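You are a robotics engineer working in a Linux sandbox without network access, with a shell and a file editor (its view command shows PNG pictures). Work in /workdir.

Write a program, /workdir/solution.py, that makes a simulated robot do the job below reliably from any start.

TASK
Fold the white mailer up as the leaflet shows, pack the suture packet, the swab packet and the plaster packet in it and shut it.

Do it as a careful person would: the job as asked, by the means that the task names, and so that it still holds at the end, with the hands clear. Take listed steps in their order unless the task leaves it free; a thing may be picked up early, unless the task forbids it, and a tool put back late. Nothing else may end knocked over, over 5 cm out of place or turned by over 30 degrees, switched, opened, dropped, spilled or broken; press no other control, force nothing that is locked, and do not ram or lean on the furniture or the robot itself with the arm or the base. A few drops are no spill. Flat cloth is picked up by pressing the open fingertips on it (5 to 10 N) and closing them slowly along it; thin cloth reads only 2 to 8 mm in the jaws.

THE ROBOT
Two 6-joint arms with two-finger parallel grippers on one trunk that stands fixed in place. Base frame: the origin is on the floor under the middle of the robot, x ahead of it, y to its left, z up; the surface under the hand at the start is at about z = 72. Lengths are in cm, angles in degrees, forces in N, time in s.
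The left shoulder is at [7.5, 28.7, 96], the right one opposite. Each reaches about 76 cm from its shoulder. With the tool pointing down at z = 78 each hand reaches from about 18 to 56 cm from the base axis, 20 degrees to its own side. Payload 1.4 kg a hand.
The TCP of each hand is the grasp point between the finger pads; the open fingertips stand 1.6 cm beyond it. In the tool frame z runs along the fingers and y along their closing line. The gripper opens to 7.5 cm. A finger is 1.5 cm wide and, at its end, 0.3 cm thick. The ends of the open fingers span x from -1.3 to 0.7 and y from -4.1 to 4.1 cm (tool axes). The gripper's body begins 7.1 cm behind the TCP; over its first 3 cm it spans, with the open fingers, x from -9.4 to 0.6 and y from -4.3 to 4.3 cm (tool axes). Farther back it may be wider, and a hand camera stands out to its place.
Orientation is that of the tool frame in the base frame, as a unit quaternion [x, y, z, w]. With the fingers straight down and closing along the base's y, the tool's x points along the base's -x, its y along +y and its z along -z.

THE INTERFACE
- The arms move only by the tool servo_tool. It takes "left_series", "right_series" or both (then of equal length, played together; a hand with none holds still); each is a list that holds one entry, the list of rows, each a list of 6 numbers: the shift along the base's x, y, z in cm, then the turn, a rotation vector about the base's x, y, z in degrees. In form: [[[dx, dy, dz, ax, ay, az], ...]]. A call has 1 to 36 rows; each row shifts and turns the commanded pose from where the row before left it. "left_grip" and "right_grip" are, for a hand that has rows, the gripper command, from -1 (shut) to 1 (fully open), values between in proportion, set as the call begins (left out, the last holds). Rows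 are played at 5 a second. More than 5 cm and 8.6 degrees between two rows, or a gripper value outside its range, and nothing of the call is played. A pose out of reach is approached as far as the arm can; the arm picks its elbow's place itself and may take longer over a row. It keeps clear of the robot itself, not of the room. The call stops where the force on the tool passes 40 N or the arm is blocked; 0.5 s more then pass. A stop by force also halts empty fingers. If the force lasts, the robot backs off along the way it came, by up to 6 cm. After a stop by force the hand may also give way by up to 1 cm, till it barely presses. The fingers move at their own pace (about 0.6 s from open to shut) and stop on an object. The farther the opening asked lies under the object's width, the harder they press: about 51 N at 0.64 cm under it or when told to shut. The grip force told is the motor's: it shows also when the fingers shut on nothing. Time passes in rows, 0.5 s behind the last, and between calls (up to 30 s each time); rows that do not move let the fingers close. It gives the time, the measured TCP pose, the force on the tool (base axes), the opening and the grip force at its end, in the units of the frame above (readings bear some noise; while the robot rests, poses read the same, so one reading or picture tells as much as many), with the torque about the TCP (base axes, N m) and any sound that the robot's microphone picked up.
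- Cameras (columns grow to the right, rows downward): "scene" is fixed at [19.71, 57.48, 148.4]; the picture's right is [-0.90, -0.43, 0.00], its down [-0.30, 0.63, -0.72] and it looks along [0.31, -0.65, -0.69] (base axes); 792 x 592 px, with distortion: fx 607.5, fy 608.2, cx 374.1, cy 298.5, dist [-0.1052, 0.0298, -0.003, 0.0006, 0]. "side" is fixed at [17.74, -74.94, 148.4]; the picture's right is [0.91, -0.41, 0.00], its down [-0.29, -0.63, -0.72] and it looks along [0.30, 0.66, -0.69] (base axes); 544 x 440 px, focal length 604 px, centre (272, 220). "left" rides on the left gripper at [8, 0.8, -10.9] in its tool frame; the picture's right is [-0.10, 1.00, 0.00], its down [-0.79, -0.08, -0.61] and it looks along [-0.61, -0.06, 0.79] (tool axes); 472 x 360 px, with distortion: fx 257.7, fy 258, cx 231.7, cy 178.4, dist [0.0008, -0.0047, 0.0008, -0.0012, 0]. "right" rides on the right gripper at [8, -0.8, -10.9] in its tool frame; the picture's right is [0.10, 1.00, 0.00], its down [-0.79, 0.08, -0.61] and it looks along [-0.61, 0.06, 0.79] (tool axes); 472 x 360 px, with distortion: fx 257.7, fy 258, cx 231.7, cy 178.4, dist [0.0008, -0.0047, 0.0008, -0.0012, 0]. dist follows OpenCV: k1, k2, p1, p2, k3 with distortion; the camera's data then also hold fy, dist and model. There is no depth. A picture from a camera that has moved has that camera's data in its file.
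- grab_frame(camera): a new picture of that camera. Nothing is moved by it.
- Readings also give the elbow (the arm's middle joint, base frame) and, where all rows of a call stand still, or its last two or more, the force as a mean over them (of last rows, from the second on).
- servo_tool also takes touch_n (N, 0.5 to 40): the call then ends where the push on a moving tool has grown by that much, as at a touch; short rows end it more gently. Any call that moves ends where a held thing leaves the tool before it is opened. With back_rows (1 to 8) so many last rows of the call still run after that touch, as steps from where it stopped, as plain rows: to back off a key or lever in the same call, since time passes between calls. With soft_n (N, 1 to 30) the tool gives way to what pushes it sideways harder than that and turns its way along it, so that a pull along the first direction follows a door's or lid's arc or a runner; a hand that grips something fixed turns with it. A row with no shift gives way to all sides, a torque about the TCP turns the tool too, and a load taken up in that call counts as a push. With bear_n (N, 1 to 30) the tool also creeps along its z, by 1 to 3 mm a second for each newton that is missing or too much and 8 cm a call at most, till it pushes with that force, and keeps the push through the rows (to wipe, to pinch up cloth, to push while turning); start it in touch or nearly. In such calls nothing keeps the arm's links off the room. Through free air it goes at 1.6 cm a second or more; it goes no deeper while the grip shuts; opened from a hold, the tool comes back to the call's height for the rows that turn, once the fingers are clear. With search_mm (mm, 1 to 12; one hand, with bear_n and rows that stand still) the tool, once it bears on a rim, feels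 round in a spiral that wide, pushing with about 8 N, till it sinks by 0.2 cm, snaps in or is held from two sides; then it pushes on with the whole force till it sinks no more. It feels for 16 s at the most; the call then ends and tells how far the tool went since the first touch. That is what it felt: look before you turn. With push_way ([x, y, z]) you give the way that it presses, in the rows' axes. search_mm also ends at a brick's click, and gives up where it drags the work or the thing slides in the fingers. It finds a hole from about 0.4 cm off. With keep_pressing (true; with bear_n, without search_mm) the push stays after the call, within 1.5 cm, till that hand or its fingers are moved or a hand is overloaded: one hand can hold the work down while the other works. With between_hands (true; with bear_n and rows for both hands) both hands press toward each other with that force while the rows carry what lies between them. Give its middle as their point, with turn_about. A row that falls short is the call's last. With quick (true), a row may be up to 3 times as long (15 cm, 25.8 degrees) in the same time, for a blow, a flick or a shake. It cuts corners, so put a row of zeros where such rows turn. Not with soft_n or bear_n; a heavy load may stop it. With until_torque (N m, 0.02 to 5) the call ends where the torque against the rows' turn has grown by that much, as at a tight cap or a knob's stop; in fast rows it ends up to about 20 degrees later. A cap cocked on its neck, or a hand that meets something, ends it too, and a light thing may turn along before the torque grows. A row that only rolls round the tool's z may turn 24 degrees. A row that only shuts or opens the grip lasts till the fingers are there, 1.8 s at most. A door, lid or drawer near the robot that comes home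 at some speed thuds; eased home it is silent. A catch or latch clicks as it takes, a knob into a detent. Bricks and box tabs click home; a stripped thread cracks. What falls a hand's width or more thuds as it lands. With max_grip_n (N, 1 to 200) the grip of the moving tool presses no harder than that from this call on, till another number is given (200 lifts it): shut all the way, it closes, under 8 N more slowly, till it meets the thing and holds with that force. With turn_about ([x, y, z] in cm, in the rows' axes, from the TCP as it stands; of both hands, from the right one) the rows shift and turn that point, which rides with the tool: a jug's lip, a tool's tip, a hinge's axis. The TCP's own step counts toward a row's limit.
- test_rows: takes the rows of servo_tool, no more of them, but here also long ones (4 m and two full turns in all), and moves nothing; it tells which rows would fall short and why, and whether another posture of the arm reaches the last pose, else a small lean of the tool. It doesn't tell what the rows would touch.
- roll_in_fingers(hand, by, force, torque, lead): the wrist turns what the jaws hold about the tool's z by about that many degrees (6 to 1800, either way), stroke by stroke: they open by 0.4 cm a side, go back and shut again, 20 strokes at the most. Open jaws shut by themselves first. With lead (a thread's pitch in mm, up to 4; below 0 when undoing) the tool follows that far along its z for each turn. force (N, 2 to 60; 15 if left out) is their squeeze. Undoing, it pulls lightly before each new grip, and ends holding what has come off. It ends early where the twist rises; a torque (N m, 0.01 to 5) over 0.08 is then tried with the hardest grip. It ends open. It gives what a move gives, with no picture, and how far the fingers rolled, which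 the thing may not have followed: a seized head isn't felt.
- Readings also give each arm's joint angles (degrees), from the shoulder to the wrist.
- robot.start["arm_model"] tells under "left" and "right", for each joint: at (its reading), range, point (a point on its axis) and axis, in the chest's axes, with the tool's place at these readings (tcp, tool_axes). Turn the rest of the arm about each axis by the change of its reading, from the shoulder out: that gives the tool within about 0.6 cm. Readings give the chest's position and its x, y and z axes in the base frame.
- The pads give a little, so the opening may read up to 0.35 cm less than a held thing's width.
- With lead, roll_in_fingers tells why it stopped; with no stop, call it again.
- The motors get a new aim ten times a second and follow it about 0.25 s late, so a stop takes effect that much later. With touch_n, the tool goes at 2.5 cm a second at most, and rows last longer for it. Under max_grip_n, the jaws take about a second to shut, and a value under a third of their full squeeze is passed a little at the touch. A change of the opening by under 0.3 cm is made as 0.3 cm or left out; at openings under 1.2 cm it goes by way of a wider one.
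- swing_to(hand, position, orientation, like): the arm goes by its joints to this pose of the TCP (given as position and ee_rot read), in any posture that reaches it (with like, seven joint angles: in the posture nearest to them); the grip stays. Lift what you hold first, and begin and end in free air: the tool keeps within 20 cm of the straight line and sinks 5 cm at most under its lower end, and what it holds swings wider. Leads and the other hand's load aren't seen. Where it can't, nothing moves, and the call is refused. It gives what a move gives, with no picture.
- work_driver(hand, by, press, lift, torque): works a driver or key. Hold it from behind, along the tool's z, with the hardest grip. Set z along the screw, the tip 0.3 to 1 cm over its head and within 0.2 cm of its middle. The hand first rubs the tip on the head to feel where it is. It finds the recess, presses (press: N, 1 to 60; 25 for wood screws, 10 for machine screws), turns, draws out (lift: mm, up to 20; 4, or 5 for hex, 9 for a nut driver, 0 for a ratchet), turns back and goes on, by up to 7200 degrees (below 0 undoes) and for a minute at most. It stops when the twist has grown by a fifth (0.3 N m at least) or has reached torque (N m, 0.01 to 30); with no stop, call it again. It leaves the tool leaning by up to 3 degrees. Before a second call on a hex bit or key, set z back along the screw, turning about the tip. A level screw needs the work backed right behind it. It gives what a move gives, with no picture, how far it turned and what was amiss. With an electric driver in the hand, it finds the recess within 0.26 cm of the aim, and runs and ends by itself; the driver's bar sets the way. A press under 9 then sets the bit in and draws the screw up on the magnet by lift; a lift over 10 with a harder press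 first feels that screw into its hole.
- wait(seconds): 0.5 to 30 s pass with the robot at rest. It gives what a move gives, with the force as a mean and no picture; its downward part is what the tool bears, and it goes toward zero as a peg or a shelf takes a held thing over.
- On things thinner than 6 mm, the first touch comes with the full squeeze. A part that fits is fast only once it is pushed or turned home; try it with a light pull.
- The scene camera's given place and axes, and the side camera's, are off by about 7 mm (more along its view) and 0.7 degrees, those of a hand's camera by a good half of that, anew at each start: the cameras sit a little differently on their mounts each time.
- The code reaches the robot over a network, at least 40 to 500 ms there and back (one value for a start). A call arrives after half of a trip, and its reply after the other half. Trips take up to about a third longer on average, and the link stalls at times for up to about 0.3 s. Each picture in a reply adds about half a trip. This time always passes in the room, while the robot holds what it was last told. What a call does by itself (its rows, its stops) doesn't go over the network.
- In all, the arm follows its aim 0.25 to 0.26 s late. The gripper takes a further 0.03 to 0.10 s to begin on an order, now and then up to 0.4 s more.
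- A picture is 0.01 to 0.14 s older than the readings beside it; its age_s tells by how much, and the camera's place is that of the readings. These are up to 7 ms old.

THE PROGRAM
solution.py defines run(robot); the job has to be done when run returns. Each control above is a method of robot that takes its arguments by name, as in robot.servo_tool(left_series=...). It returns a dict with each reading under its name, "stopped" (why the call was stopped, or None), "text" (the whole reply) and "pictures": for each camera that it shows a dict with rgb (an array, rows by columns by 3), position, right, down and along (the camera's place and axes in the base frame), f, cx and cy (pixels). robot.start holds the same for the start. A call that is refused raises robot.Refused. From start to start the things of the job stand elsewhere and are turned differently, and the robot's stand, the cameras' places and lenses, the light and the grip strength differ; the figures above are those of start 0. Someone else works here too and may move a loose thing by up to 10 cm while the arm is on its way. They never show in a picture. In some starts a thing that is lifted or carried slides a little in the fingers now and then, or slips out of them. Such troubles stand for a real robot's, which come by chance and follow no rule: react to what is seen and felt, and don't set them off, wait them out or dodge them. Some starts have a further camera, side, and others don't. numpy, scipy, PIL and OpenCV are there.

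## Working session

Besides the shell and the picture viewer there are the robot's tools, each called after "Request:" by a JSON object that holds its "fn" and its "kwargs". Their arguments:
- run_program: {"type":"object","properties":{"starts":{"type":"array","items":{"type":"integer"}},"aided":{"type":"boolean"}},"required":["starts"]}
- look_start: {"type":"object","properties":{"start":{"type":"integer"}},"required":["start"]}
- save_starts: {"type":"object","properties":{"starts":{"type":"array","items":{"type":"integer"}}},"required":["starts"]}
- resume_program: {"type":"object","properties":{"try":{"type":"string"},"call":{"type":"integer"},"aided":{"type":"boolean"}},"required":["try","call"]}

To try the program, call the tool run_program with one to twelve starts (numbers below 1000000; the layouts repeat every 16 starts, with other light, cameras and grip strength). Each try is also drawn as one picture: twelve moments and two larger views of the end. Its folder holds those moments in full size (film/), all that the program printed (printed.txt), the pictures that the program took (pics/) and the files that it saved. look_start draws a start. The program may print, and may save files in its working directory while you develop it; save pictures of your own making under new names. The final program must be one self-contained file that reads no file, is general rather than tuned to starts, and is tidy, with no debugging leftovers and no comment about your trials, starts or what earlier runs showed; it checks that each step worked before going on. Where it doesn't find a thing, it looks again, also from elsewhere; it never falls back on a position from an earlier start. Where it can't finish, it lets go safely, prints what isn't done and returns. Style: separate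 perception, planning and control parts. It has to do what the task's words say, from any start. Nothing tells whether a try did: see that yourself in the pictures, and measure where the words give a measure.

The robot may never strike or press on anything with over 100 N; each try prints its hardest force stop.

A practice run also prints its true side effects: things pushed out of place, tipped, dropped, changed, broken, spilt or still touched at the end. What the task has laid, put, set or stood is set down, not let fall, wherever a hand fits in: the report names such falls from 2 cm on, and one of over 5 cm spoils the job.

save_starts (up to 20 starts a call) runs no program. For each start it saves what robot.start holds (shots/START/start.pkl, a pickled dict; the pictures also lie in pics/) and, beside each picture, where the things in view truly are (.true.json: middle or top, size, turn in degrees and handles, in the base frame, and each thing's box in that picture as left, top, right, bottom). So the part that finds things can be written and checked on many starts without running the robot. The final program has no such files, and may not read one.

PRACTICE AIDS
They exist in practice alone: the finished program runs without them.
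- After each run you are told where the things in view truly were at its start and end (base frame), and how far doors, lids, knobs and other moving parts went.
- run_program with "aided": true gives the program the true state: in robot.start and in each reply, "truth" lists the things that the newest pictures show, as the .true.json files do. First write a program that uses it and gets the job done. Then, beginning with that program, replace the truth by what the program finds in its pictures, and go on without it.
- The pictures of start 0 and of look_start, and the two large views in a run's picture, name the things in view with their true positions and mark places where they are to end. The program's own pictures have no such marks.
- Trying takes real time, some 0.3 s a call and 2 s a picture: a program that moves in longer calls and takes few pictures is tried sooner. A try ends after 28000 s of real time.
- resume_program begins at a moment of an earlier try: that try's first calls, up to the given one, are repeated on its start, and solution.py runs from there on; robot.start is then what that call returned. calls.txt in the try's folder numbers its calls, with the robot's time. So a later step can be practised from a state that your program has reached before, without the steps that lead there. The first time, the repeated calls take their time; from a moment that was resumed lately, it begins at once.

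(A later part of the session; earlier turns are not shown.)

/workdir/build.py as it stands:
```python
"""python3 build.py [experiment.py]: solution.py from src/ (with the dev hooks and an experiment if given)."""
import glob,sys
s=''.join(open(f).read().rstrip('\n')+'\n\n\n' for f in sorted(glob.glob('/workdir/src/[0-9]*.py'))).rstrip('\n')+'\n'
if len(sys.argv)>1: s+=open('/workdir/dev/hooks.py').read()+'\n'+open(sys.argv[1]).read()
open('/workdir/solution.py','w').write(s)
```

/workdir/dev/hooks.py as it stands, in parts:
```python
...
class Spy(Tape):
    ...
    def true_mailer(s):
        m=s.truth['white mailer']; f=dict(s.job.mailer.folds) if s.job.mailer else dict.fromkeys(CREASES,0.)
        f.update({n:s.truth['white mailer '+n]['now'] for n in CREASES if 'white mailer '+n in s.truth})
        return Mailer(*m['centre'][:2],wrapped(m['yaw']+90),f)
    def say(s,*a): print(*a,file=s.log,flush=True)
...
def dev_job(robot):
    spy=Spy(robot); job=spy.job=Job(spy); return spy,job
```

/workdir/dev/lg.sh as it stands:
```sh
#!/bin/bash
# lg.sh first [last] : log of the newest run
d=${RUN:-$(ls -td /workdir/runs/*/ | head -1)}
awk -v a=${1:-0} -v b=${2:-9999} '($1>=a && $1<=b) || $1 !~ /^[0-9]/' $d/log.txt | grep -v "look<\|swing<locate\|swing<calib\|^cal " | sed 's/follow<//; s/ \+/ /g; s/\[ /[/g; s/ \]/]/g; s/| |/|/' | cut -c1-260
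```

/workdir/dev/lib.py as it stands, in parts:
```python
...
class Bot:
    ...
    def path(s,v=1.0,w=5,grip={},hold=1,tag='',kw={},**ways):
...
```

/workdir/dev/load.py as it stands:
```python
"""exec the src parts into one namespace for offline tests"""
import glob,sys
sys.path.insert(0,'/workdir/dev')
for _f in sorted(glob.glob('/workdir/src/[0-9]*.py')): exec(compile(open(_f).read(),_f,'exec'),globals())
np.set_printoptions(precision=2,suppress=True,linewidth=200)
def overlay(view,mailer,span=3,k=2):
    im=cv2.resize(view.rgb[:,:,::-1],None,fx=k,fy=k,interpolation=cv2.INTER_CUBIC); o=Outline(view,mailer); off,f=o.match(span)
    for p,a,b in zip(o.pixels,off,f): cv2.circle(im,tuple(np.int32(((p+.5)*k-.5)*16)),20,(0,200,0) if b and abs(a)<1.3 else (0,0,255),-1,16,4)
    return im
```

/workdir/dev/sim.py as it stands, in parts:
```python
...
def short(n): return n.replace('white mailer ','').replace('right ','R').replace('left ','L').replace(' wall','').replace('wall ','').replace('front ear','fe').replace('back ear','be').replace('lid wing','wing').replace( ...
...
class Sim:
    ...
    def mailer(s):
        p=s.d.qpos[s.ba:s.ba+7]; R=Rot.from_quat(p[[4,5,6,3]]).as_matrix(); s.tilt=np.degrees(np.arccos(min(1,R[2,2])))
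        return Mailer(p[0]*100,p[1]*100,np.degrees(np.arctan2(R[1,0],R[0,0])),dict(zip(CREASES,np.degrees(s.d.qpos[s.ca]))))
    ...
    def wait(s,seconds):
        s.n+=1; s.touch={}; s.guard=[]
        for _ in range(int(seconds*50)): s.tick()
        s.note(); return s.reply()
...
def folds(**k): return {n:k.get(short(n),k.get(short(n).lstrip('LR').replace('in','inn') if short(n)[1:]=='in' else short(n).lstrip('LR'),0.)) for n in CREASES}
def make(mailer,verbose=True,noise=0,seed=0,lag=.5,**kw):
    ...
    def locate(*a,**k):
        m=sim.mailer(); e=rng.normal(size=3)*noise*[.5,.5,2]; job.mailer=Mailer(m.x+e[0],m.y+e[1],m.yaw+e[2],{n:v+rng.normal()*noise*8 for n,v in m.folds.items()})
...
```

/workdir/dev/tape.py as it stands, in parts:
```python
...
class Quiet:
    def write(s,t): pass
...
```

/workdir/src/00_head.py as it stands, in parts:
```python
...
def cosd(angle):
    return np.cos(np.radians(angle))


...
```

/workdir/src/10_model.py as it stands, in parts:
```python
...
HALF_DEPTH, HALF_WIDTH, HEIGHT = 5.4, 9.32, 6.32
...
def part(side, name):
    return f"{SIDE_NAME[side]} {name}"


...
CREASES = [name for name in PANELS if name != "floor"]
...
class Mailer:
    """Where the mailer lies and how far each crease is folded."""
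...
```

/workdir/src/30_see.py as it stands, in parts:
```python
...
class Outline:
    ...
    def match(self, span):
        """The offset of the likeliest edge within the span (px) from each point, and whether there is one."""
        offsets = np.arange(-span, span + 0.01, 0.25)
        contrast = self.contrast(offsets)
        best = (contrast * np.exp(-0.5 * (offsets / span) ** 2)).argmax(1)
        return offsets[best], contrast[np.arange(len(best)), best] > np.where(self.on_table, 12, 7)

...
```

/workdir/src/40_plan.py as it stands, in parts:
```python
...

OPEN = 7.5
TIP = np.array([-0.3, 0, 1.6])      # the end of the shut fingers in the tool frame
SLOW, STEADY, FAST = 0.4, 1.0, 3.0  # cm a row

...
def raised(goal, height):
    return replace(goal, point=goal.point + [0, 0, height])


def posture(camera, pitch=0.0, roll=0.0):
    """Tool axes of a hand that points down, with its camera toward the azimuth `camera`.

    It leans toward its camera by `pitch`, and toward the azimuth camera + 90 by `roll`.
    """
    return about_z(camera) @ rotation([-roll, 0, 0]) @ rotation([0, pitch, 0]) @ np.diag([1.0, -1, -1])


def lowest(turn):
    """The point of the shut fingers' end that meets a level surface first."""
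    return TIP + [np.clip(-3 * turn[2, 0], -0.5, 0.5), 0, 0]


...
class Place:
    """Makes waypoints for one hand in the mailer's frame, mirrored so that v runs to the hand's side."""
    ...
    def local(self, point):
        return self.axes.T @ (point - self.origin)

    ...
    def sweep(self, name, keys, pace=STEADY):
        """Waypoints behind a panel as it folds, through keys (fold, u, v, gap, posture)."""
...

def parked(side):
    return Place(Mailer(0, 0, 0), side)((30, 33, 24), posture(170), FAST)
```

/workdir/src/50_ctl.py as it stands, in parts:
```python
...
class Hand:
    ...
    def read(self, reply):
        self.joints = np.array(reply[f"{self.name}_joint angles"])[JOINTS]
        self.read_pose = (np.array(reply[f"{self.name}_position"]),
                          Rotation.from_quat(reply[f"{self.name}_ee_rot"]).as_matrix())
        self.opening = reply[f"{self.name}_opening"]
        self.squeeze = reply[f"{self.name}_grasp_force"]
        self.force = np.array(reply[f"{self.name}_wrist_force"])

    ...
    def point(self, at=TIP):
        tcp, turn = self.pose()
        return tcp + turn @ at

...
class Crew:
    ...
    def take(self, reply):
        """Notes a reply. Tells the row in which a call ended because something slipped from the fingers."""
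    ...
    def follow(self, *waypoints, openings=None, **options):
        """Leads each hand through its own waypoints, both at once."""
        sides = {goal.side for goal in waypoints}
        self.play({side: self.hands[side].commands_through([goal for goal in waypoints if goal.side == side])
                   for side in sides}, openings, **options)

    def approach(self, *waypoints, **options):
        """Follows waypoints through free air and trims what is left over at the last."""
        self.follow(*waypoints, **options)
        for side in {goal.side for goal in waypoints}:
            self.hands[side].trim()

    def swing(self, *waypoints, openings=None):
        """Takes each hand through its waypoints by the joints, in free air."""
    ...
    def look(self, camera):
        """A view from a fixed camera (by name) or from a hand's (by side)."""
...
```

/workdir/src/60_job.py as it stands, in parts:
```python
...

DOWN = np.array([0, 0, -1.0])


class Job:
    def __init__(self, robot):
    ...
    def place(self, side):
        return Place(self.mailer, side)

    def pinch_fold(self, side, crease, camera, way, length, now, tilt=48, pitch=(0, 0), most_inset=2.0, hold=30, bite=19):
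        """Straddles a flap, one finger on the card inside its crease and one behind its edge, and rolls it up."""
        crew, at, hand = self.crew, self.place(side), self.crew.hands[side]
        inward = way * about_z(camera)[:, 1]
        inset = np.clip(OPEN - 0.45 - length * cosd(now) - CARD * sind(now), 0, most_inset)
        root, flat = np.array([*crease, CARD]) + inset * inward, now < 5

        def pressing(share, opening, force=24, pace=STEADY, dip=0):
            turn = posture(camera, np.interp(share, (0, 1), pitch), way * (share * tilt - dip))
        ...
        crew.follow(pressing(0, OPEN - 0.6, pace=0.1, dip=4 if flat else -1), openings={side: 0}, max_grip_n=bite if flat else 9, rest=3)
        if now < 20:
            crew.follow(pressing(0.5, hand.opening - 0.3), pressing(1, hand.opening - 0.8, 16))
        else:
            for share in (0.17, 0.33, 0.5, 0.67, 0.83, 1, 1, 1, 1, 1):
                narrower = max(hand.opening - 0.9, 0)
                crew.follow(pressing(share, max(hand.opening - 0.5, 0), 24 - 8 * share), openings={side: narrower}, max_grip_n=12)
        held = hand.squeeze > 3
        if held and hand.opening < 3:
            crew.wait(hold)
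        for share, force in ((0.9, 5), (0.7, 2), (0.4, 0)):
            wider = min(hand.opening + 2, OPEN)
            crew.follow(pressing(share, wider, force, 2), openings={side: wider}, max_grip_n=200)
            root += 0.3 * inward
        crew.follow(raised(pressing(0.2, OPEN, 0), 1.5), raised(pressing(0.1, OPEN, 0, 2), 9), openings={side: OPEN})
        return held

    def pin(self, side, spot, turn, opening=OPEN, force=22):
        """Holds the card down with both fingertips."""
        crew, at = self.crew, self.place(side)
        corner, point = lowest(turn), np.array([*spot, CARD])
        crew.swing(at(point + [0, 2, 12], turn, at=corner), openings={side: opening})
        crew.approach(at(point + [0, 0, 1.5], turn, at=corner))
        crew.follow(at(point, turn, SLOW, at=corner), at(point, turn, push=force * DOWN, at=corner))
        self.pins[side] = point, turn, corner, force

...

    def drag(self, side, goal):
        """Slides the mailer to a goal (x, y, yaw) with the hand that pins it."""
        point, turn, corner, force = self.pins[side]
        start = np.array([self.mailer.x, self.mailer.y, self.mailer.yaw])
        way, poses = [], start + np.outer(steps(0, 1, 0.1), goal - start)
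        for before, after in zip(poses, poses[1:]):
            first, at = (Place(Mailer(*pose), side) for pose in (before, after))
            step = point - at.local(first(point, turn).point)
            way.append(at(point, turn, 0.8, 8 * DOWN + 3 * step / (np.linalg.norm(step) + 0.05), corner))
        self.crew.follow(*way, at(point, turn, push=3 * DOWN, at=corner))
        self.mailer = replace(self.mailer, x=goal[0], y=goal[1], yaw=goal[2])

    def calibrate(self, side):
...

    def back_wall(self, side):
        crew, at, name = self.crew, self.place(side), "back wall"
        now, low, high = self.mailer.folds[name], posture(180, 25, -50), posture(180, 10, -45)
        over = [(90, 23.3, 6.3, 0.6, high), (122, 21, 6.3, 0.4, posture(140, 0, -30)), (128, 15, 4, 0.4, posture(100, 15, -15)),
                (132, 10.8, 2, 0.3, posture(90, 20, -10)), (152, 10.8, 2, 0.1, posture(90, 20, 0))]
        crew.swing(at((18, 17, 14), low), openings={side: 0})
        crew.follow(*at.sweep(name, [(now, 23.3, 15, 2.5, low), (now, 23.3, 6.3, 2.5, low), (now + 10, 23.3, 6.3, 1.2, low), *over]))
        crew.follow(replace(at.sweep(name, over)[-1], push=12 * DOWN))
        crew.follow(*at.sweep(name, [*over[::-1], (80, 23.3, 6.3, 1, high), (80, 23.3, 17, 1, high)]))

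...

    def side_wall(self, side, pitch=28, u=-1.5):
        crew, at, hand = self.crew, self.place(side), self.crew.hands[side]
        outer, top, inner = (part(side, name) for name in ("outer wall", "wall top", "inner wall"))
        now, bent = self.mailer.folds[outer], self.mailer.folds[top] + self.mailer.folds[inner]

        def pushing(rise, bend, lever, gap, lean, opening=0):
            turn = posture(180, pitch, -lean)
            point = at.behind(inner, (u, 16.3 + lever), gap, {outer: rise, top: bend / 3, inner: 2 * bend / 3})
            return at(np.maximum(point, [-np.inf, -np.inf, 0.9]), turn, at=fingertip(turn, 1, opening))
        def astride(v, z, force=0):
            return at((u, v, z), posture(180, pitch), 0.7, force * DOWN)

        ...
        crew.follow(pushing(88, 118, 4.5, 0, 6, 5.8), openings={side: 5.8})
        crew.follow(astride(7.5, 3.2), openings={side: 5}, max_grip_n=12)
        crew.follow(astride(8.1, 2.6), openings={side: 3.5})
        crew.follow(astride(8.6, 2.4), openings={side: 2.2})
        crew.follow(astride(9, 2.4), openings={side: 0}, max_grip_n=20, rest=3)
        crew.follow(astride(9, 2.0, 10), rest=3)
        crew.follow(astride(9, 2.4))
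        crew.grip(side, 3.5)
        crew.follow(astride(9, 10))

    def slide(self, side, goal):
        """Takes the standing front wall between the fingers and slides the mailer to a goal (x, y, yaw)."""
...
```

View /workdir/tmp/m.png

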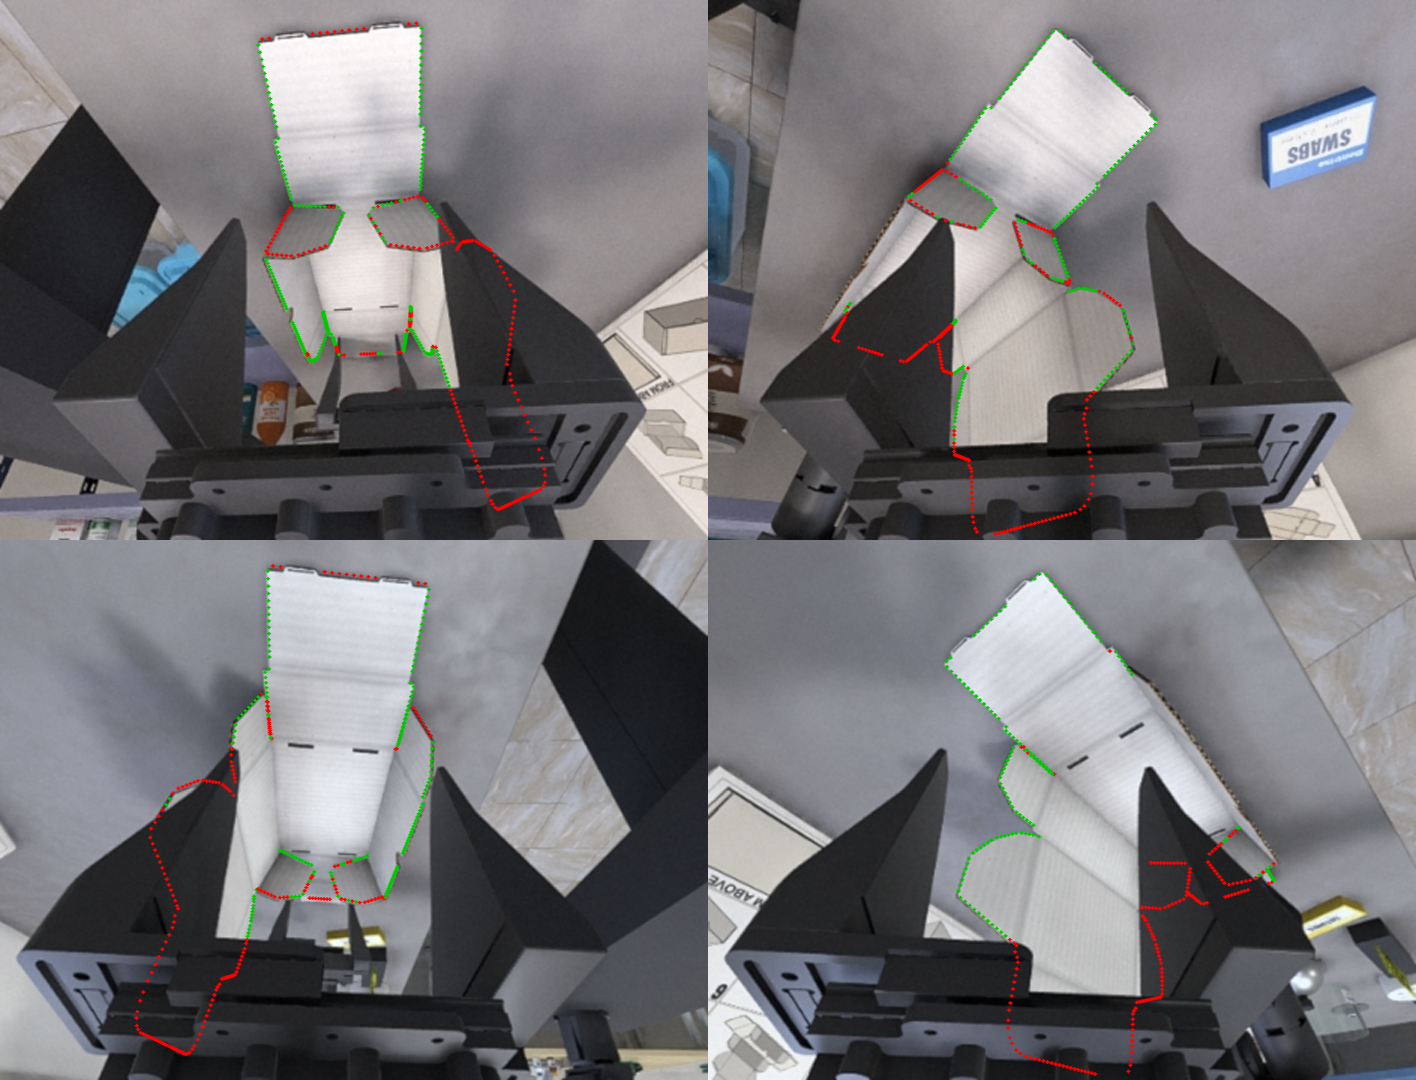

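```bash
cd /workdir && cp -r src tmp/src_ctx4
python3 - <<'E'
p='src/40_plan.py'; s=open(p).read()
a=s.index("def parked(")
s=s[:a]+'''def parked(side):
    return Place(Mailer(0, 0, 0), side)((30, 33, 24), posture(170), FAST)


def standby(at):
    """Clear of the mailer however it is folded, with the hand's camera on it."""
    return at((-3, 21, 18), posture(100, 20), FAST)


# The ways of shut fingers that get behind a flap and push it so far over that it springs back to square.

def front_wall_way(at):
    now, low, high = at.mailer.folds["front wall"], posture(90, 25, 30), posture(90, 25, 5)
    way = at.sweep("front wall", [(now, -12.3, 0, 1.6, low), (now, -10.7, 0, 1.2, low), (max(now + 10, 50), -10.5, 0, 0.7, low),
                                  (110, -10.3, 0, 0.3, low), (152, -10.6, 0, 0.1, high)])
    return [at((-11, 12, 13), high), at((-13.3, 0, 9), high, FAST), *way, replace(way[-1], push=12 * DOWN)]


def back_wall_way(at):
    now, low, high = at.mailer.folds["back wall"], posture(180, 25, -50), posture(180, 10, -45)
    way = at.sweep("back wall", [(now, 23.3, 16, 2.5, low), (now, 23.3, 6.3, 2.5, low), (now + 10, 23.3, 6.3, 1.2, low),
                                 (max(now + 15, 90), 23.3, 6.3, 0.6, high), (122, 21, 6.3, 0.4, posture(140, 0, -30)),
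                                 (128, 15, 4, 0.4, posture(100, 15, -15)), (132, 10.8, 2, 0.3, posture(90, 20, -10)),
                                 (152, 10.8, 2, 0.1, posture(90, 20))])
    return [at((10, 21, 16), low), *way, replace(way[-1], push=12 * DOWN)]


def front_ear_way(at):
    name, first = part(at.side, "front ear"), posture(90, 40, 20)
    now = at.mailer.folds[name]
    way = at.sweep(name, [(now, -7.4, 13.2, 2, first), (now + 10, -7.4, 13.2, 0.4, first),
                          (max(now + 15, 90), -7.4, 13.2, 0.5, posture(90, 45, 5)),
                          (156, -7.4, 13.2, 0.2, posture(90, 35, -5))], 0.8)
    return [raised(way[0], 9), *way]


def back_ear_way(at):
    name, first = part(at.side, "back ear"), posture(180, 10, -55)
    now = at.mailer.folds[name]
    way = at.sweep(name, [(now, 7.6, 17, 2, first), (now, 7.6, 13, 2, first), (now + 10, 7.6, 13, 0.6, first),
                          (max(now + 15, 90), 7.6, 13, 0.5, posture(180, 28, -50)), (125, 7.6, 13, 0.6, posture(180, 42, -40)),
                          (154, 7.6, 13, 0.6, posture(180, 44, -25))], 0.8)
    return [at((2, 21, 12), first), *way]


def wing_way(at):
    name, first = part(at.side, "lid wing"), posture(180, 10, -55)
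    now = at.mailer.folds[name]
    way = at.sweep(name, [(now, 16.6, 17, 2, first), (now, 16.6, 12.6, 2, first), (now + 10, 16.6, 12.6, 0.6, first),
                          (max(now + 15, 90), 16.6, 12.6, 0.5, posture(180, 28, -55)),
                          (145, 16.6, 12.6, 0.6, posture(180, 42, -50))], 0.8)
    return [at((2, 21, 14), first), *way]


def tuck_way(at):
    now, first = at.mailer.folds["tuck flap"], posture(180, 10, -45)
    way = at.sweep("tuck flap", [(now, 26.6, 12, 2, first), (now, 26.6, 4.5, 2, first), (now + 10, 26.6, 4.5, 0.5, first),
                                 (max(now + 15, 90), 26.6, 4.5, 0.4, posture(180, 20, -45)),
                                 (150, 26.6, 4.5, 0.4, posture(180, 40, -40))])
    return [at((4, 18, 23), first), *way]


def nudge_way(at, name):
    """Brings the front or back wall upright again after its ears were folded, which lowers the ears."""
    u, turn = (-10.3, posture(90, 25, 20)) if name == "front wall" else (23.3, posture(180, 10, -45))
    way = at.sweep(name, [(72, u, 15, 1, turn), (72, u, 5, 1, turn), (98, u, 5, 0, turn)])
    return [raised(way[0], 5), *way]
'''
s=s.replace("OPEN = 7.5\n","OPEN = 7.5\nDOWN = np.array([0, 0, -1.0])\n")
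open(p,'w').write(s)

p='src/60_job.py'; s=open(p).read()
s=s.replace("DOWN = np.array([0, 0, -1.0])\n\n\n","")
s=s.replace(", most_inset=2.0, hold=30, bite=19",", most_inset=2.0, bite=19").replace('''        if held and hand.opening < 3:
            crew.wait(hold)
''','')
a=s.index("    def pin("); b=s.index("    def drag(")
s=s[:a]+'''    def stand_by(self, *sides):
        self.crew.swing(*(standby(self.place(side)) for side in sides), openings=dict.fromkeys(sides, OPEN))

    def pin(self, side, point, turn, force=20, opening=0):
        """Holds the mailer down with the fingertips."""
        crew, at = self.crew, self.place(side)
        goal = at(point, turn, SLOW, at=lowest(turn))
        crew.swing(raised(goal, 12), openings={side: opening})
        crew.approach(replace(raised(goal, 1.5), pace=STEADY))
        crew.follow(goal, replace(goal, push=force * DOWN))
        self.pins[side] = point, turn, goal.at, force

    def unpin(self, side):
        _, turn, corner, _ = self.pins.pop(side)
        at = self.place(side)
        goal = at(at.local(self.crew.hands[side].point(corner)), turn, SLOW, at=corner)
        self.crew.follow(goal, raised(goal, 1.5), replace(raised(goal, 12), pace=FAST))
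        self.stand_by(side)

    def push_along(self, way):
        """Takes shut fingers along a way and back."""
        side = way[0].side
        self.crew.swing(way[0], openings={side: 0})
        self.crew.follow(*way, *(replace(goal, pace=max(goal.pace, 1.5)) for goal in way[-2::-1]))
        self.stand_by(side)

'''+s[b:]
a=s.index("    def back_wall("); b=s.index("    def side_wall(")
s=s[:a]+s[b:]
s=s.replace("        crew.follow(astride(9, 10))\n","        crew.follow(astride(9, 9), replace(astride(14, 13), pace=FAST))\n        self.stand_by(side)\n")
open(p,'w').write(s)

p='dev/sim.py'; s=open(p).read()
s+='''
def step(sim,job,label,fn,ok=()):
    "runs fn; prints the state after it, and the hand contacts (max force), those of other parts than fingers marked"
    T={}; G={}; take=job.crew.take; m0=sim.mailer(); top=dict(m0.folds); tilt=[0]; n0=sim.n+1; S=[]
    def logged(r):
        for k,v in sim.touch.items():
            a,b=k.split('>'); k=(a[0] if a[2:4] in('fa','fb') else '!'+a if '.' in a else a)+'>'+b
            if v>T.get(k,(0,))[0]: T[k]=(v,sim.n)
        for g in sim.guard: _,d,*w=g.split(); w='-'.join(w); G[w]=min(G.get(w,(9,)),(float(d),sim.n))
        m=sim.mailer(); tilt[0]=max(tilt[0],sim.tilt); S.extend([r['sound']] if r.get('sound') else []); return take(r)
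    job.crew.take=logged; f0=len(sim.film); job.locate()
    try: fn()
    except Trouble as e: print('  TROUBLE',e)
    job.crew.take=take; m=sim.mailer(); Q=np.degrees([q[sim.ca] for _,q in sim.film[f0:]]).reshape(-1,len(CREASES))
    ch=[f'{short(n)}={m.folds[n]:.0f}({lo:.0f}..{hi:.0f})' for n,lo,hi in zip(CREASES,Q.min(0),Q.max(0)) if hi-lo>6] if len(Q) else []
    print(f"{label} [{n0}-{sim.n}] t{sim.d.time:.0f} box {m.x:.1f} {m.y:.1f} {m.yaw:.0f}{' T%d'%tilt[0] if tilt[0]>2 else ''}",*ch,'|',*[f'{k}:{v:.0f}@{n}' for k,(v,n) in T.items() if k not in ok and v>.3],*[f'G:{k}={d}@{n}' for k,(d,n) in G.items()],*S)
'''
open(p,'w').write(s)
E
cat > tmp/t3.py <<'E'
import sys; sys.path.insert(0,'/workdir/dev')
from sim import *
sim,job=make(Mailer(42,0,0,folds(front=18,back=83,lid=2,inn=15,top=4)),mu=.8,verbose=False); sim.top[1]=147; sim.rest[1]=82
S=lambda l,f,*ok: step(sim,job,l,f,ok); P=job.place
job.stand_by(1,-1); SP=((0,14.8,.3),posture(90,38,10))
S('pin',lambda:job.pin(-1,*SP))
for w in(front_wall_way,front_ear_way,back_ear_way): S(w.__name__,lambda:job.push_along(w(P(1))),'r>Rout')
S('swap',lambda:(job.unpin(-1),job.pin(1,*SP)))
for w in(front_ear_way,back_ear_way): S(w.__name__,lambda:job.push_along(w(P(-1))),'l>Lout')
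for n in('front wall','back wall'): S(n,lambda:job.push_along(nudge_way(P(-1),n)),'l>Lout')
FP=((-.5,4,.3),posture(90,18,12),15)
S('swap',lambda:(job.unpin(1),job.pin(-1,*FP))); sim.all=True
S('side',lambda:job.side_wall(1))
S('swap',lambda:(job.unpin(-1),job.pin(1,*FP)))
S('side',lambda:job.side_wall(-1))
S('swap',lambda:job.unpin(1))
E
time python3 tmp/t3.py | cut -c1-330
```

```text
pin [2-4] t11 box 42.0 0.0 0 | r>Rout:15@4
front_wall_way [5-9] t33 box 44.4 -0.3 -8 front=69(15..122) | l>front:12@7 G:motor-beam=2.5@8
front_ear_way [10-14] t53 box 44.4 -0.3 -8 front=67(67..86) Lfe=89(-0..148) | l>Lfe:2@12
back_ear_way [15-19] t82 box 44.4 -0.3 -8 back=81(80..92) Lbe=88(-0..147) | l>Lbe:2@17
swap [20-24] t94 box 44.4 -0.3 -8 | r>Rout:13@20 l>Lout:15@24
front_ear_way [25-29] t115 box 44.4 -0.3 -8 front=67(67..86) Rfe=90(-0..150) | r>Rfe:2@27
back_ear_way [30-34] t143 box 44.4 -0.3 -8 back=80(78..91) Rfe=84(79..91) Rbe=87(-0..146) | r>Rbe:2@32 r>Rfe:1@32
front wall [35-38] t157 box 44.4 -0.3 -8 front=70(67..91) | r>front:2@36
back wall [39-42] t177 box 44.4 -0.3 -8 back=84(80..94) lid=2(2..9) | r>tuck:0@40
swap [43-47] t190 box 44.4 -0.3 -8 | l>Lout:14@43 r>floor:13@47
side [48-63] t223 box 44.5 -0.3 -8 Lfe=86(86..110) Lbe=88(85..109) Lout=50(0..93) Ltop=24(4..55) Lin=67(15..116) | r>floor:14@60 l>Lin:38@61 Lbe>Lout:14@55 Lfe>Lout:5@61 Lfe>Lin:317@61 l>Lout:35@61 Lout>back:9@55 Lfe>Ltop:278@61 G:fb3-j5=1.6@55
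swap [64-68] t235 box 44.5 -0.3 -8 | r>floor:12@64 l>floor:13@68
side [69-84] t267 box 44.6 -0.3 -8 Rfe=86(85..108) Rbe=88(84..109) Rout=50(0..93) Rtop=24(4..56) Rin=67(15..116) | l>floor:14@82 r>Rin:38@82 Rbe>Rout:15@76 Rfe>Rout:5@82 Rfe>Rin:325@82 r>Rout:35@82 Rout>back:6@76 Rfe>Rtop:278@82 Rbe>Rin:1@77 G:l4-j5=1.3@76
swap [85-86] t272 box 44.6 -0.3 -8 | l>floor:12@85
real	0m53.459s
user	0m52.136s
sys	0m0.403s
```

```bash
cd /workdir && sed -i 's/SP=((0,14.8,.3),posture(90,38,10))/SP=((-1.5,15,.3),posture(90,38),22,6)/; s/FP=((-.5,4,.3),posture(90,18,12),15)/FP=((-1,3.6,.3),posture(90,30,8),15)/' tmp/t3.py && time python3 tmp/t3.py | cut -c1-330
```

```text
pin [2-4] t11 box 42.0 0.0 0 | r>Rout:13@4
front_wall_way [5-9] t33 box 42.2 0.0 -1 front=95(15..147) Rfe=7(-11..7) | l>front:12@7 r>Rfe:1@7 G:motor-beam=2.5@8
front_ear_way [10-14] t53 box 42.3 0.1 -1 Lfe=93(-0..154) | r>Rfe:3@11 l>Lfe:6@12
back_ear_way [15-19] t82 box 42.2 0.1 -1 back=80(71..89) Lfe=87(68..101) Lbe=88(-0..147) | r>Rfe:2@16 l>Lbe:2@17 l>Lfe:2@17
swap [20-24] t93 box 42.7 0.3 -2 front=86(86..93) Rfe=-0(-0..8) | r>Rfe:2@20 r>Rout:13@20 l>Lout:12@24
front_ear_way [25-29] t114 box 42.7 0.3 -1 front=83(80..94) Rfe=91(-0..150) | r>Rfe:2@27
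back_ear_way [30-34] t142 box 42.7 0.2 -2 back=80(72..92) Rfe=84(81..99) Rbe=88(-0..147) | r>Rbe:2@32 r>Rfe:2@32
front wall [35-38] t156 box 42.7 0.2 -2 front=87(83..94) | r>front:3@36
back wall [39-42] t176 box 42.6 0.1 -2 back=81(80..94) lid=2(2..9) | r>tuck:0@40
swap [43-47] t188 box 42.6 0.1 -1 | l>Lout:16@43 r>floor:12@47
side [48-63] t221 box 42.7 0.1 -1 Lbe=90(85..97) Lout=90(0..90) Ltop=90(4..90) Lin=90(15..95) | r>floor:13@60 l>Lin:11@58 Lbe>Lout:1@58 Lbe>Lin:8@55 Lbe>Ltop:227@58 l>Lout:13@58 Lfe>Lout:0@58 Lfe>Lin:3@58 Lfe>Ltop:1@59 click
swap [64-68] t233 box 42.7 0.1 -2 | r>floor:11@64 Lbe>Ltop:0@64 l>floor:12@68
side [69-84] t266 box 42.7 0.1 -2 Rout=90(0..90) Rtop=90(4..93) Rin=90(15..90) | l>floor:13@81 Lbe>Ltop:0@74 r>Rin:8@80 Rbe>Rout:1@77 r>Rout:11@80 Rfe>Rtop:1@77 Rbe>Rtop:2@77 Rfe>Rin:0@80 Rbe>Rin:0@80 click
swap [85-86] t271 box 42.7 0.1 -1 | l>floor:11@85
real	0m55.079s
user	0m55.005s
sys	0m0.203s
```

```bash
cd /workdir && python3 - <<'E'
p='src/40_plan.py'; s=open(p).read()
a=s.index("def front_wall_way("); b=s.index("def back_wall_way(")
s=s[:a]+'''def front_wall_way(at):
    first, turn = posture(90, 25, 10), posture(90, 25, 25)
    way = at.sweep("front wall", [(90, -10.3, 0, 0.3, turn), (120, -10.3, 0, 0.3, posture(90, 25, 15)),
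                                  (152, -10.6, 0, 0.1, posture(90, 25))])
    return [at((-10, 14, 13), first), at((-11.8, 0, 9), first, FAST), at((-11.8, 0, 2.5), first), at((-8.5, 0, 3), turn),
            *way, replace(way[-1], push=12 * DOWN)]


'''+s[b:]
open(p,'w').write(s)
E
cat > tmp/t3.py <<'E'
import sys; sys.path.insert(0,'/workdir/dev')
from sim import *
sim,job=make(Mailer(35.5,0,0,folds(front=48,back=16,inn=15,top=4)),mu=.8,verbose=False)
S=lambda l,f,*ok: step(sim,job,l,f,ok); P=job.place
job.stand_by(1,-1); SP=((0,18,.3),posture(90,38),22,7.5)
S('pin',lambda:job.pin(-1,*SP))
for w in(front_wall_way,back_wall_way): S(w.__name__,lambda:job.push_along(w(P(1))),'r>Rin')
S('unpin',lambda:job.unpin(-1))
S('slide',lambda:(job.slide(1,np.array([41,0,0.])),job.stand_by(1)))
E
time python3 tmp/t3.py | cut -c1-330
```

```text
pin [2-4] t11 box 35.5 -0.0 -0 T11 Rtop=-4(-4..4) Rin=5(4..15) | r>Rin:16@4
front_wall_way [5-9] t29 box 35.7 0.1 -1 front=86(48..147) | l>front:11@7 G:plate-beam=0.9@6
back_wall_way [10-17] t76 box 33.6 -0.0 5 T6 back=81(9..145) lid=-0(-30..7) Lwing=-0(-22..1) | l>lid:3@14 l>Lwing:1@12 l>back:5@14 !l.cam>Lwing:18@16
unpin [18-19] t81 box 33.6 0.2 5 Rtop=3(-4..3) Rin=13(5..13) | r>Rin:15@18
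slide [20-26] t96 box 40.8 -0.0 -0 | l>front:17@23
real	0m21.147s
user	0m21.034s
sys	0m0.181s
```

```bash
cd /workdir && python3 - <<'E'
p='src/40_plan.py'; s=open(p).read()
a=s.index("# The ways of shut fingers")
s=s[:a]+'''def there_and_back(way):
    return [*way, *(replace(goal, pace=max(goal.pace, 1.5)) for goal in way[-2::-1])]


# The ways of shut fingers that get behind a flap and push it so far over that it springs back to square.

def front_wall_way(at):
    upright, turn = posture(90, 25), posture(90, 25, 20)
    u = -HALF_DEPTH - HEIGHT * cosd(at.mailer.folds["front wall"]) - 1.7
    over = at.sweep("front wall", [(90, -10.3, 0, 0.3, turn), (120, -10.3, 0, 0.3, turn), (152, -10.6, 0, 0.1, upright)])
    return there_and_back([at((u, 14, 13), upright), at((u, 0, 10), upright, FAST), at((u, 0, 2.5), upright),
                           at((min(u + 3, -7.5), 0, 3), turn), *over, replace(over[-1], push=12 * DOWN)])


def back_wall_way(at):
    now, low, high = at.mailer.folds["back wall"], posture(180, 25, -50), posture(180, 10, -45)
    up = at.sweep("back wall", [(now, 23.3, 16, 2.5, low), (now, 23.3, 6.3, 2.5, low), (now + 10, 23.3, 6.3, 1.2, low),
                                (max(now + 15, 90), 23.3, 6.3, 0.6, high)])
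    over = at.sweep("back wall", [(95, 23.3, 6.3, 0.6, high), (122, 21, 6.3, 0.4, posture(140, 0, -30)),
                                  (128, 15, 4, 0.4, posture(100, 15, -15)), (132, 10.8, 2, 0.3, posture(90, 20, -10)),
                                  (152, 10.8, 2, 0.1, posture(90, 20))])
    away = at.sweep("back wall", [(75, 23.3, 6.3, 1, high), (75, 23.3, 17, 1, high)], 1.5)
    return [at((10, 21, 16), low), *up, *there_and_back([*over, replace(over[-1], push=12 * DOWN)]), *away]


def front_ear_way(at):
    name, first = part(at.side, "front ear"), posture(90, 40, 20)
    now = at.mailer.folds[name]
    way = at.sweep(name, [(now, -7.4, 13.2, 2, first), (now + 10, -7.4, 13.2, 0.4, first),
                          (max(now + 15, 90), -7.4, 13.2, 0.5, posture(90, 45, 5)),
                          (156, -7.4, 13.2, 0.2, posture(90, 35, -5))], 0.8)
    return there_and_back([raised(way[0], 9), *way])


def back_ear_way(at):
    name, first = part(at.side, "back ear"), posture(180, 10, -55)
    now = at.mailer.folds[name]
    way = at.sweep(name, [(now, 7.6, 17, 2, first), (now, 7.6, 13, 2, first), (now + 10, 7.6, 13, 0.6, first),
                          (max(now + 15, 90), 7.6, 13, 0.5, posture(180, 28, -50)), (125, 7.6, 13, 0.6, posture(180, 42, -40)),
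                          (154, 7.6, 13, 0.6, posture(180, 44, -25))], 0.8)
    return there_and_back([at((2, 21, 12), first), *way])


def wing_way(at):
    name, first = part(at.side, "lid wing"), posture(180, 10, -55)
    now = at.mailer.folds[name]
    way = at.sweep(name, [(now, 16.6, 17, 2, first), (now, 16.6, 12.6, 2, first), (now + 10, 16.6, 12.6, 0.6, first),
                          (max(now + 15, 90), 16.6, 12.6, 0.5, posture(180, 28, -55)),
                          (145, 16.6, 12.6, 0.6, posture(180, 42, -50))], 0.8)
    return there_and_back([at((2, 21, 14), first), *way])


def tuck_way(at):
    now, first = at.mailer.folds["tuck flap"], posture(180, 10, -45)
    way = at.sweep("tuck flap", [(now, 26.6, 12, 2, first), (now, 26.6, 4.5, 2, first), (now + 10, 26.6, 4.5, 0.5, first),
                                 (max(now + 15, 90), 26.6, 4.5, 0.4, posture(180, 20, -45)),
                                 (150, 26.6, 4.5, 0.4, posture(180, 40, -40))])
    return there_and_back([at((4, 18, 23), first), *way])


def nudge_way(at, name):
    """Brings the front or back wall upright again after its ears were folded, which lowers the ears."""
    u, turn = (-10.3, posture(90, 25, 20)) if name == "front wall" else (23.3, posture(180, 10, -45))
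    way = at.sweep(name, [(72, u, 15, 1, turn), (72, u, 5, 1, turn), (98, u, 5, 0, turn)])
    return there_and_back([raised(way[0], 5), *way])
'''
open(p,'w').write(s)
p='src/60_job.py'; s=open(p).read()
s=s.replace('''        """Takes shut fingers along a way and back."""
''','').replace("self.crew.follow(*way, *(replace(goal, pace=max(goal.pace, 1.5)) for goal in way[-2::-1]))","self.crew.follow(*way)")
open(p,'w').write(s)
E
cat > dev/e1.py <<'E'
def run(robot):
    spy,job=dev_job(robot); crew=job.crew; P=job.place
    def locate(*sides):
        if sides: job.stand_by(*sides)
        for side in sides: crew.look(side)
        job.mailer=spy.true_mailer(); return job.mailer.folds
    def push(side,way,*a): job.push_along(way(P(side),*a)); locate(side)
    SP=(0,18,.3),posture(90,38),22,7.5; FP=(-1,3.6,.3),posture(90,30,8),15
    try:
        locate(); crew.swing(parked(1),parked(-1))
        for side in(1,-1): spy.say('cal',job.calibrate(side),crew.hands[side].arm.errors)
        job.pin(1,(0,0,.3),posture(180),10,7.5); job.drag(1,np.array([36,0,0.])); job.unpin(1); F=locate(1,-1)
        for side in(1,-1):
            for k in range(3):
                now=F[part(side,'inner wall')]+F[part(side,'wall top')]
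                if now>15: break
                job.pinch_fold(side,(0,16.3),180,1,6.2,now,48,(5,10),most_inset=.6,bite=12); F=locate(side)
        for k in range(5):
            now=F['front wall']
            if now>42: break
            job.pinch_fold(1,(-5.4,5.5),90,-1,6.3,now,48,(0,20)); F=locate(1)
        job.pin(-1,*SP); F=locate(); push(1,front_wall_way); F=locate()
        for k in range(4):
            now=F['back wall']
            if now>8: break
            job.pinch_fold(1,(5.4,10.8),90,1,6.0,now,42); F=locate(1)
        push(1,back_wall_way); job.unpin(-1); locate(1,-1)
        job.slide(1,np.array([41,0,0.])); locate(1,-1)
        for side in(1,-1):
            job.pin(-side,*SP); locate(); push(side,front_ear_way); push(side,back_ear_way)
            if side<0: push(side,nudge_way,'front wall'); push(side,nudge_way,'back wall')
            job.unpin(-side); locate(1,-1)
        for side in(1,-1):
            job.pin(-side,*FP); locate(); job.side_wall(side); job.unpin(-side); locate(1,-1)
    except Trouble as e: print('TROUBLE',e)
E
python3 tmp/t3.py | cut -c1-330; python3 build.py dev/e1.py
```

```text
pin [2-4] t11 box 35.5 -0.0 -0 T11 Rtop=-4(-4..4) Rin=5(4..15) | r>Rin:16@4
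front_wall_way [5-9] t30 box 35.8 0.1 -1 front=86(48..147) | l>front:11@7 G:plate-beam=2.3@6
back_wall_way [10-16] t71 box 35.0 0.1 1 T6 back=81(9..145) lid=-0(-1..7) | l>lid:5@14 l>Lwing:2@12 l>back:6@14
unpin [17-18] t76 box 35.0 0.2 0 Rtop=3(-4..3) Rin=13(4..13) | r>Rin:14@17
slide [19-25] t91 box 40.8 0.0 -0 | l>front:13@22
```

Request:
{"fn": "run_program", "kwargs": {"starts": [3], "aided": true}}

```text
start 3: the program ran to its end; ended at 684 s after 256 calls; force stops 0; side effects: none; picture: runs/034_start3/film.png
truly, at the start (base frame, cm): white mailer middle [35.3, 5.6, 72.1], turned -92.0 degrees; suture packet middle [37.5, 37.2, 72.8], turned 17.0 degrees; white mailer inside top [35.7, 5.6, 72.3], turned -92.0 degrees; swab packet middle [58.9, 28.5, 72.8], turned -123.0 degrees; plaster packet middle [42.7, -40.2, 72.8], turned -45.0 degrees; suture hank middle [33.8, 58.1, 75.7], turned -90.0 degrees; suture hank middle [33.8, 55.1, 75.7], turned -90.0 degrees; suture hank middle [33.8, 61.1, 75.7], turned -90.0 degrees; suture hank middle [33.8, 52.1, 75.7], turned -90.0 degrees; suture hank middle [33.8, 49.1, 75.7], turned -90.0 degrees; suture hank middle [33.8, 46.1, 75.7], turned -90.0 degrees; hank block middle [33.8, 53.5, 73.4], turned -90.0 degrees; white mailer right front ear middle [26.6, -5.5, 72.1], turned to -0.0 degrees (shut 90.0, open 0.0); domed lid middle [48.3, 55.0, 75.5], turned -90.0 degrees; white mailer right outer wall middle [34.9, -6.9, 72.1], turned to -0.0 degrees (shut 90.0, open 0.0); white mailer right wall top middle [34.8, -10.4, 72.1], turned to 0.0 degrees (shut 90.0, open 0.0)
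truly, at the end (base frame, cm): white mailer middle [41.7, 2.4, 72.1], turned -92.0 degrees; suture packet middle [37.5, 37.2, 72.8], turned 17.0 degrees; white mailer inside top [42.1, 2.4, 72.3], turned -92.0 degrees; swab packet middle [58.9, 28.5, 72.8], turned -123.0 degrees; plaster packet middle [42.7, -40.2, 72.8], turned -45.0 degrees; white mailer right inner wall middle [41.1, -12.9, 79.1], turned to 20.5 degrees (shut 90.0, open 0.0); white mailer right wall top middle [41.1, -12.5, 75.7], turned to 32.9 degrees (shut 90.0, open 0.0); white mailer left lid wing middle [53.6, 12.5, 82.0], turned to 0.5 degrees (shut 90.0, open 0.0); white mailer left back ear middle [47.2, 12.1, 75.9], turned to 68.2 degrees (shut 90.0, open 0.0); white mailer left front ear middle [35.7, 14.0, 75.0], turned to 5.5 degrees (shut 90.0, open 0.0); white mailer right front ear middle [36.6, -7.4, 75.8], turned to 64.8 degrees (shut 90.0, open 0.0); white mailer left inner wall middle [42.4, 21.6, 73.2], turned to 20.7 degrees (shut 90.0, open 0.0); white mailer right outer wall middle [41.2, -9.6, 73.8], turned to 31.3 degrees (shut 90.0, open 0.0); white mailer right lid wing middle [52.8, -8.6, 82.0], turned to 0.0 degrees (shut 90.0, open 0.0); white mailer left wall top middle [42.3, 18.4, 72.2], turned to -0.5 degrees (shut 90.0, open 0.0); white mailer right back ear middle [46.4, -7.6, 75.9], turned to 71.3 degrees (shut 90.0, open 0.0)
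truly, parts that move: white mailer right front ear turns from 90 (shut) to 0 (open) degrees: -0 at the start, -5.6 to 102.2 on the way, 64.8 at the end; white mailer right outer wall turns from 90 (shut) to 0 (open) degrees: -0 at the start, -3.1 to 62.4 on the way, 31.3 at the end; white mailer right wall top turns from 90 (shut) to 0 (open) degrees: 0 at the start, -5.4 to 62.4 on the way, 32.9 at the end; white mailer left inner wall turns from 90 (shut) to 0 (open) degrees: 0 at the start, 0 to 51.9 on the way, 20.7 at the end; white mailer left wall top turns from 90 (shut) to 0 (open) degrees: 0 at the start, -5.2 to 0.3 on the way, -0.5 at the end; white mailer left front ear turns from 90 (shut) to 0 (open) degrees: -0 at the start, -5.6 to 99.2 on the way, 5.5 at the end; white mailer left outer wall turns from 90 (shut) to 0 (open) degrees: -0 at the start, -1.5 to 1 on the way, 0.1 at the end; white mailer right inner wall turns from 90 (shut) to 0 (open) degrees: 0 at the start, 0 to 51.9 on the way, 20.5 at the end
```

```bash
cd /workdir && cat > dev/st.sh <<'E'
#!/bin/bash
# st.sh first [last]: only the calls in which the mailer changed, without hand details
/workdir/dev/lg.sh $1 $2 | awk -F'|' '{split($1,a," "); b=a[5]" "a[6]" "a[7]; d=(a[5]-x)^2+(a[6]-y)^2+(a[7]-w)^2/9; f=($2 ~ /=/)?$2:""; s=""; if(match($0,/(sound|stopped|TROUBLE).*/)) s=substr($0,RSTART,90); if(f!=""||d>.8||s!=""){ sub(/<.*/,"",a[3]); printf "%s %s%s%s%s; ",a[1],(a[3]!=p?a[3]" ":""),(d>.8?"["b"]":""),f,s; p=a[3]; if(d>.8){x=a[5];y=a[6];w=a[7]}}} END{print ""}' | sed 's/ \+/ /g; s/ ;/;/g'
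E
chmod +x dev/st.sh; dev/st.sh 30
```

```text
32 swing [35.3 5.6 -2]; 35 drag [36.0 1.5 0]; 45 pinch_fold Lin=52; 46 Lin=22; 55 [35.9 0.6 2]; 56 Rin=52; 57 Rin=23; 67 front=12; 69 [35.8 1.4 0]; 78 front=65; 79 front=30; 81 [36.7 1.5 -1]; 89 front=50; 90 front=66; 91 front=82; 92 front=99; 93 front=114; 94 front=128; 95 front=136 Lfe=-3 Rfe=-3 stopped:stopped in row 2 (left hand): the held thing left the tool; the commanded pose is; 97 front=139 Lfe=-5 Rfe=-5; 100 front=116 Lfe=-1 Rfe=-1; 101 front=88; 102 front=81; 108 pin [37.3 1.6 -3] Rtop=-5 Rin=7; 110 push_along front=128; 111 front=81; 120 pinch_fold back=42 Lbe=13 Rout=-3; 121 back=10 Lbe=0; 129 push_along back=72 lid=10 Rout=-1; 130 back=122 lid=6; 131 lid=3; 132 back=72; 136 unpin Rtop=-1 Rin=13; 144 slide [41.2 -0.1 0] front=79; 145 grip back=69; 152 pin Rtop=-4 Rin=5; 154 push_along Lfe=99; 155 front=64 Lfe=-4; 156 Lfe=5; 161 Lbe=28; 162 back=60 Lbe=108; 163 Lbe=69; 168 unpin Rtop=-1 Rin=13; 175 pin Ltop=-5 Lin=6; 177 push_along front=78 Rfe=102; 178 front=73 Rfe=75; 184 Rbe=26; 185 back=58 Rbe=115; 186 Rbe=72; 192 front=81; 203 unpin Ltop=-1 Lin=14; 213 side_wall front=75 Lin=21; 237 Rfe=78 Rout=60 Rtop=7 Rin=34; 238 Rfe=75 Rout=49 Rin=30; 239 Rout=40 Rtop=3 Rin=23; 240 Rfe=79 Rout=62 Rin=20; 241 Rtop=5 Rin=28; 242 Rfe=75 Rout=50 Rtop=12 Rin=45; 243 Rfe=69 Rout=43 Rtop=17 Rin=48; 244 Rtop=19; 245 front=69 Rfe=65 Rtop=40 Rin=24; 246 Rfe=62 Rout=39 Rtop=62; 247 front=65 Rfe=60 Rin=13 stopped:stopped in row 3 (right hand): the held thing left the tool; the commanded pose is; 248 Rin=10; 249 grip Rtop=44 Rin=19; 250 side_wall [41.7 2.4 -2] Rfe=65 Rout=31 Rtop=33; 251 swing lid=0; 
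```

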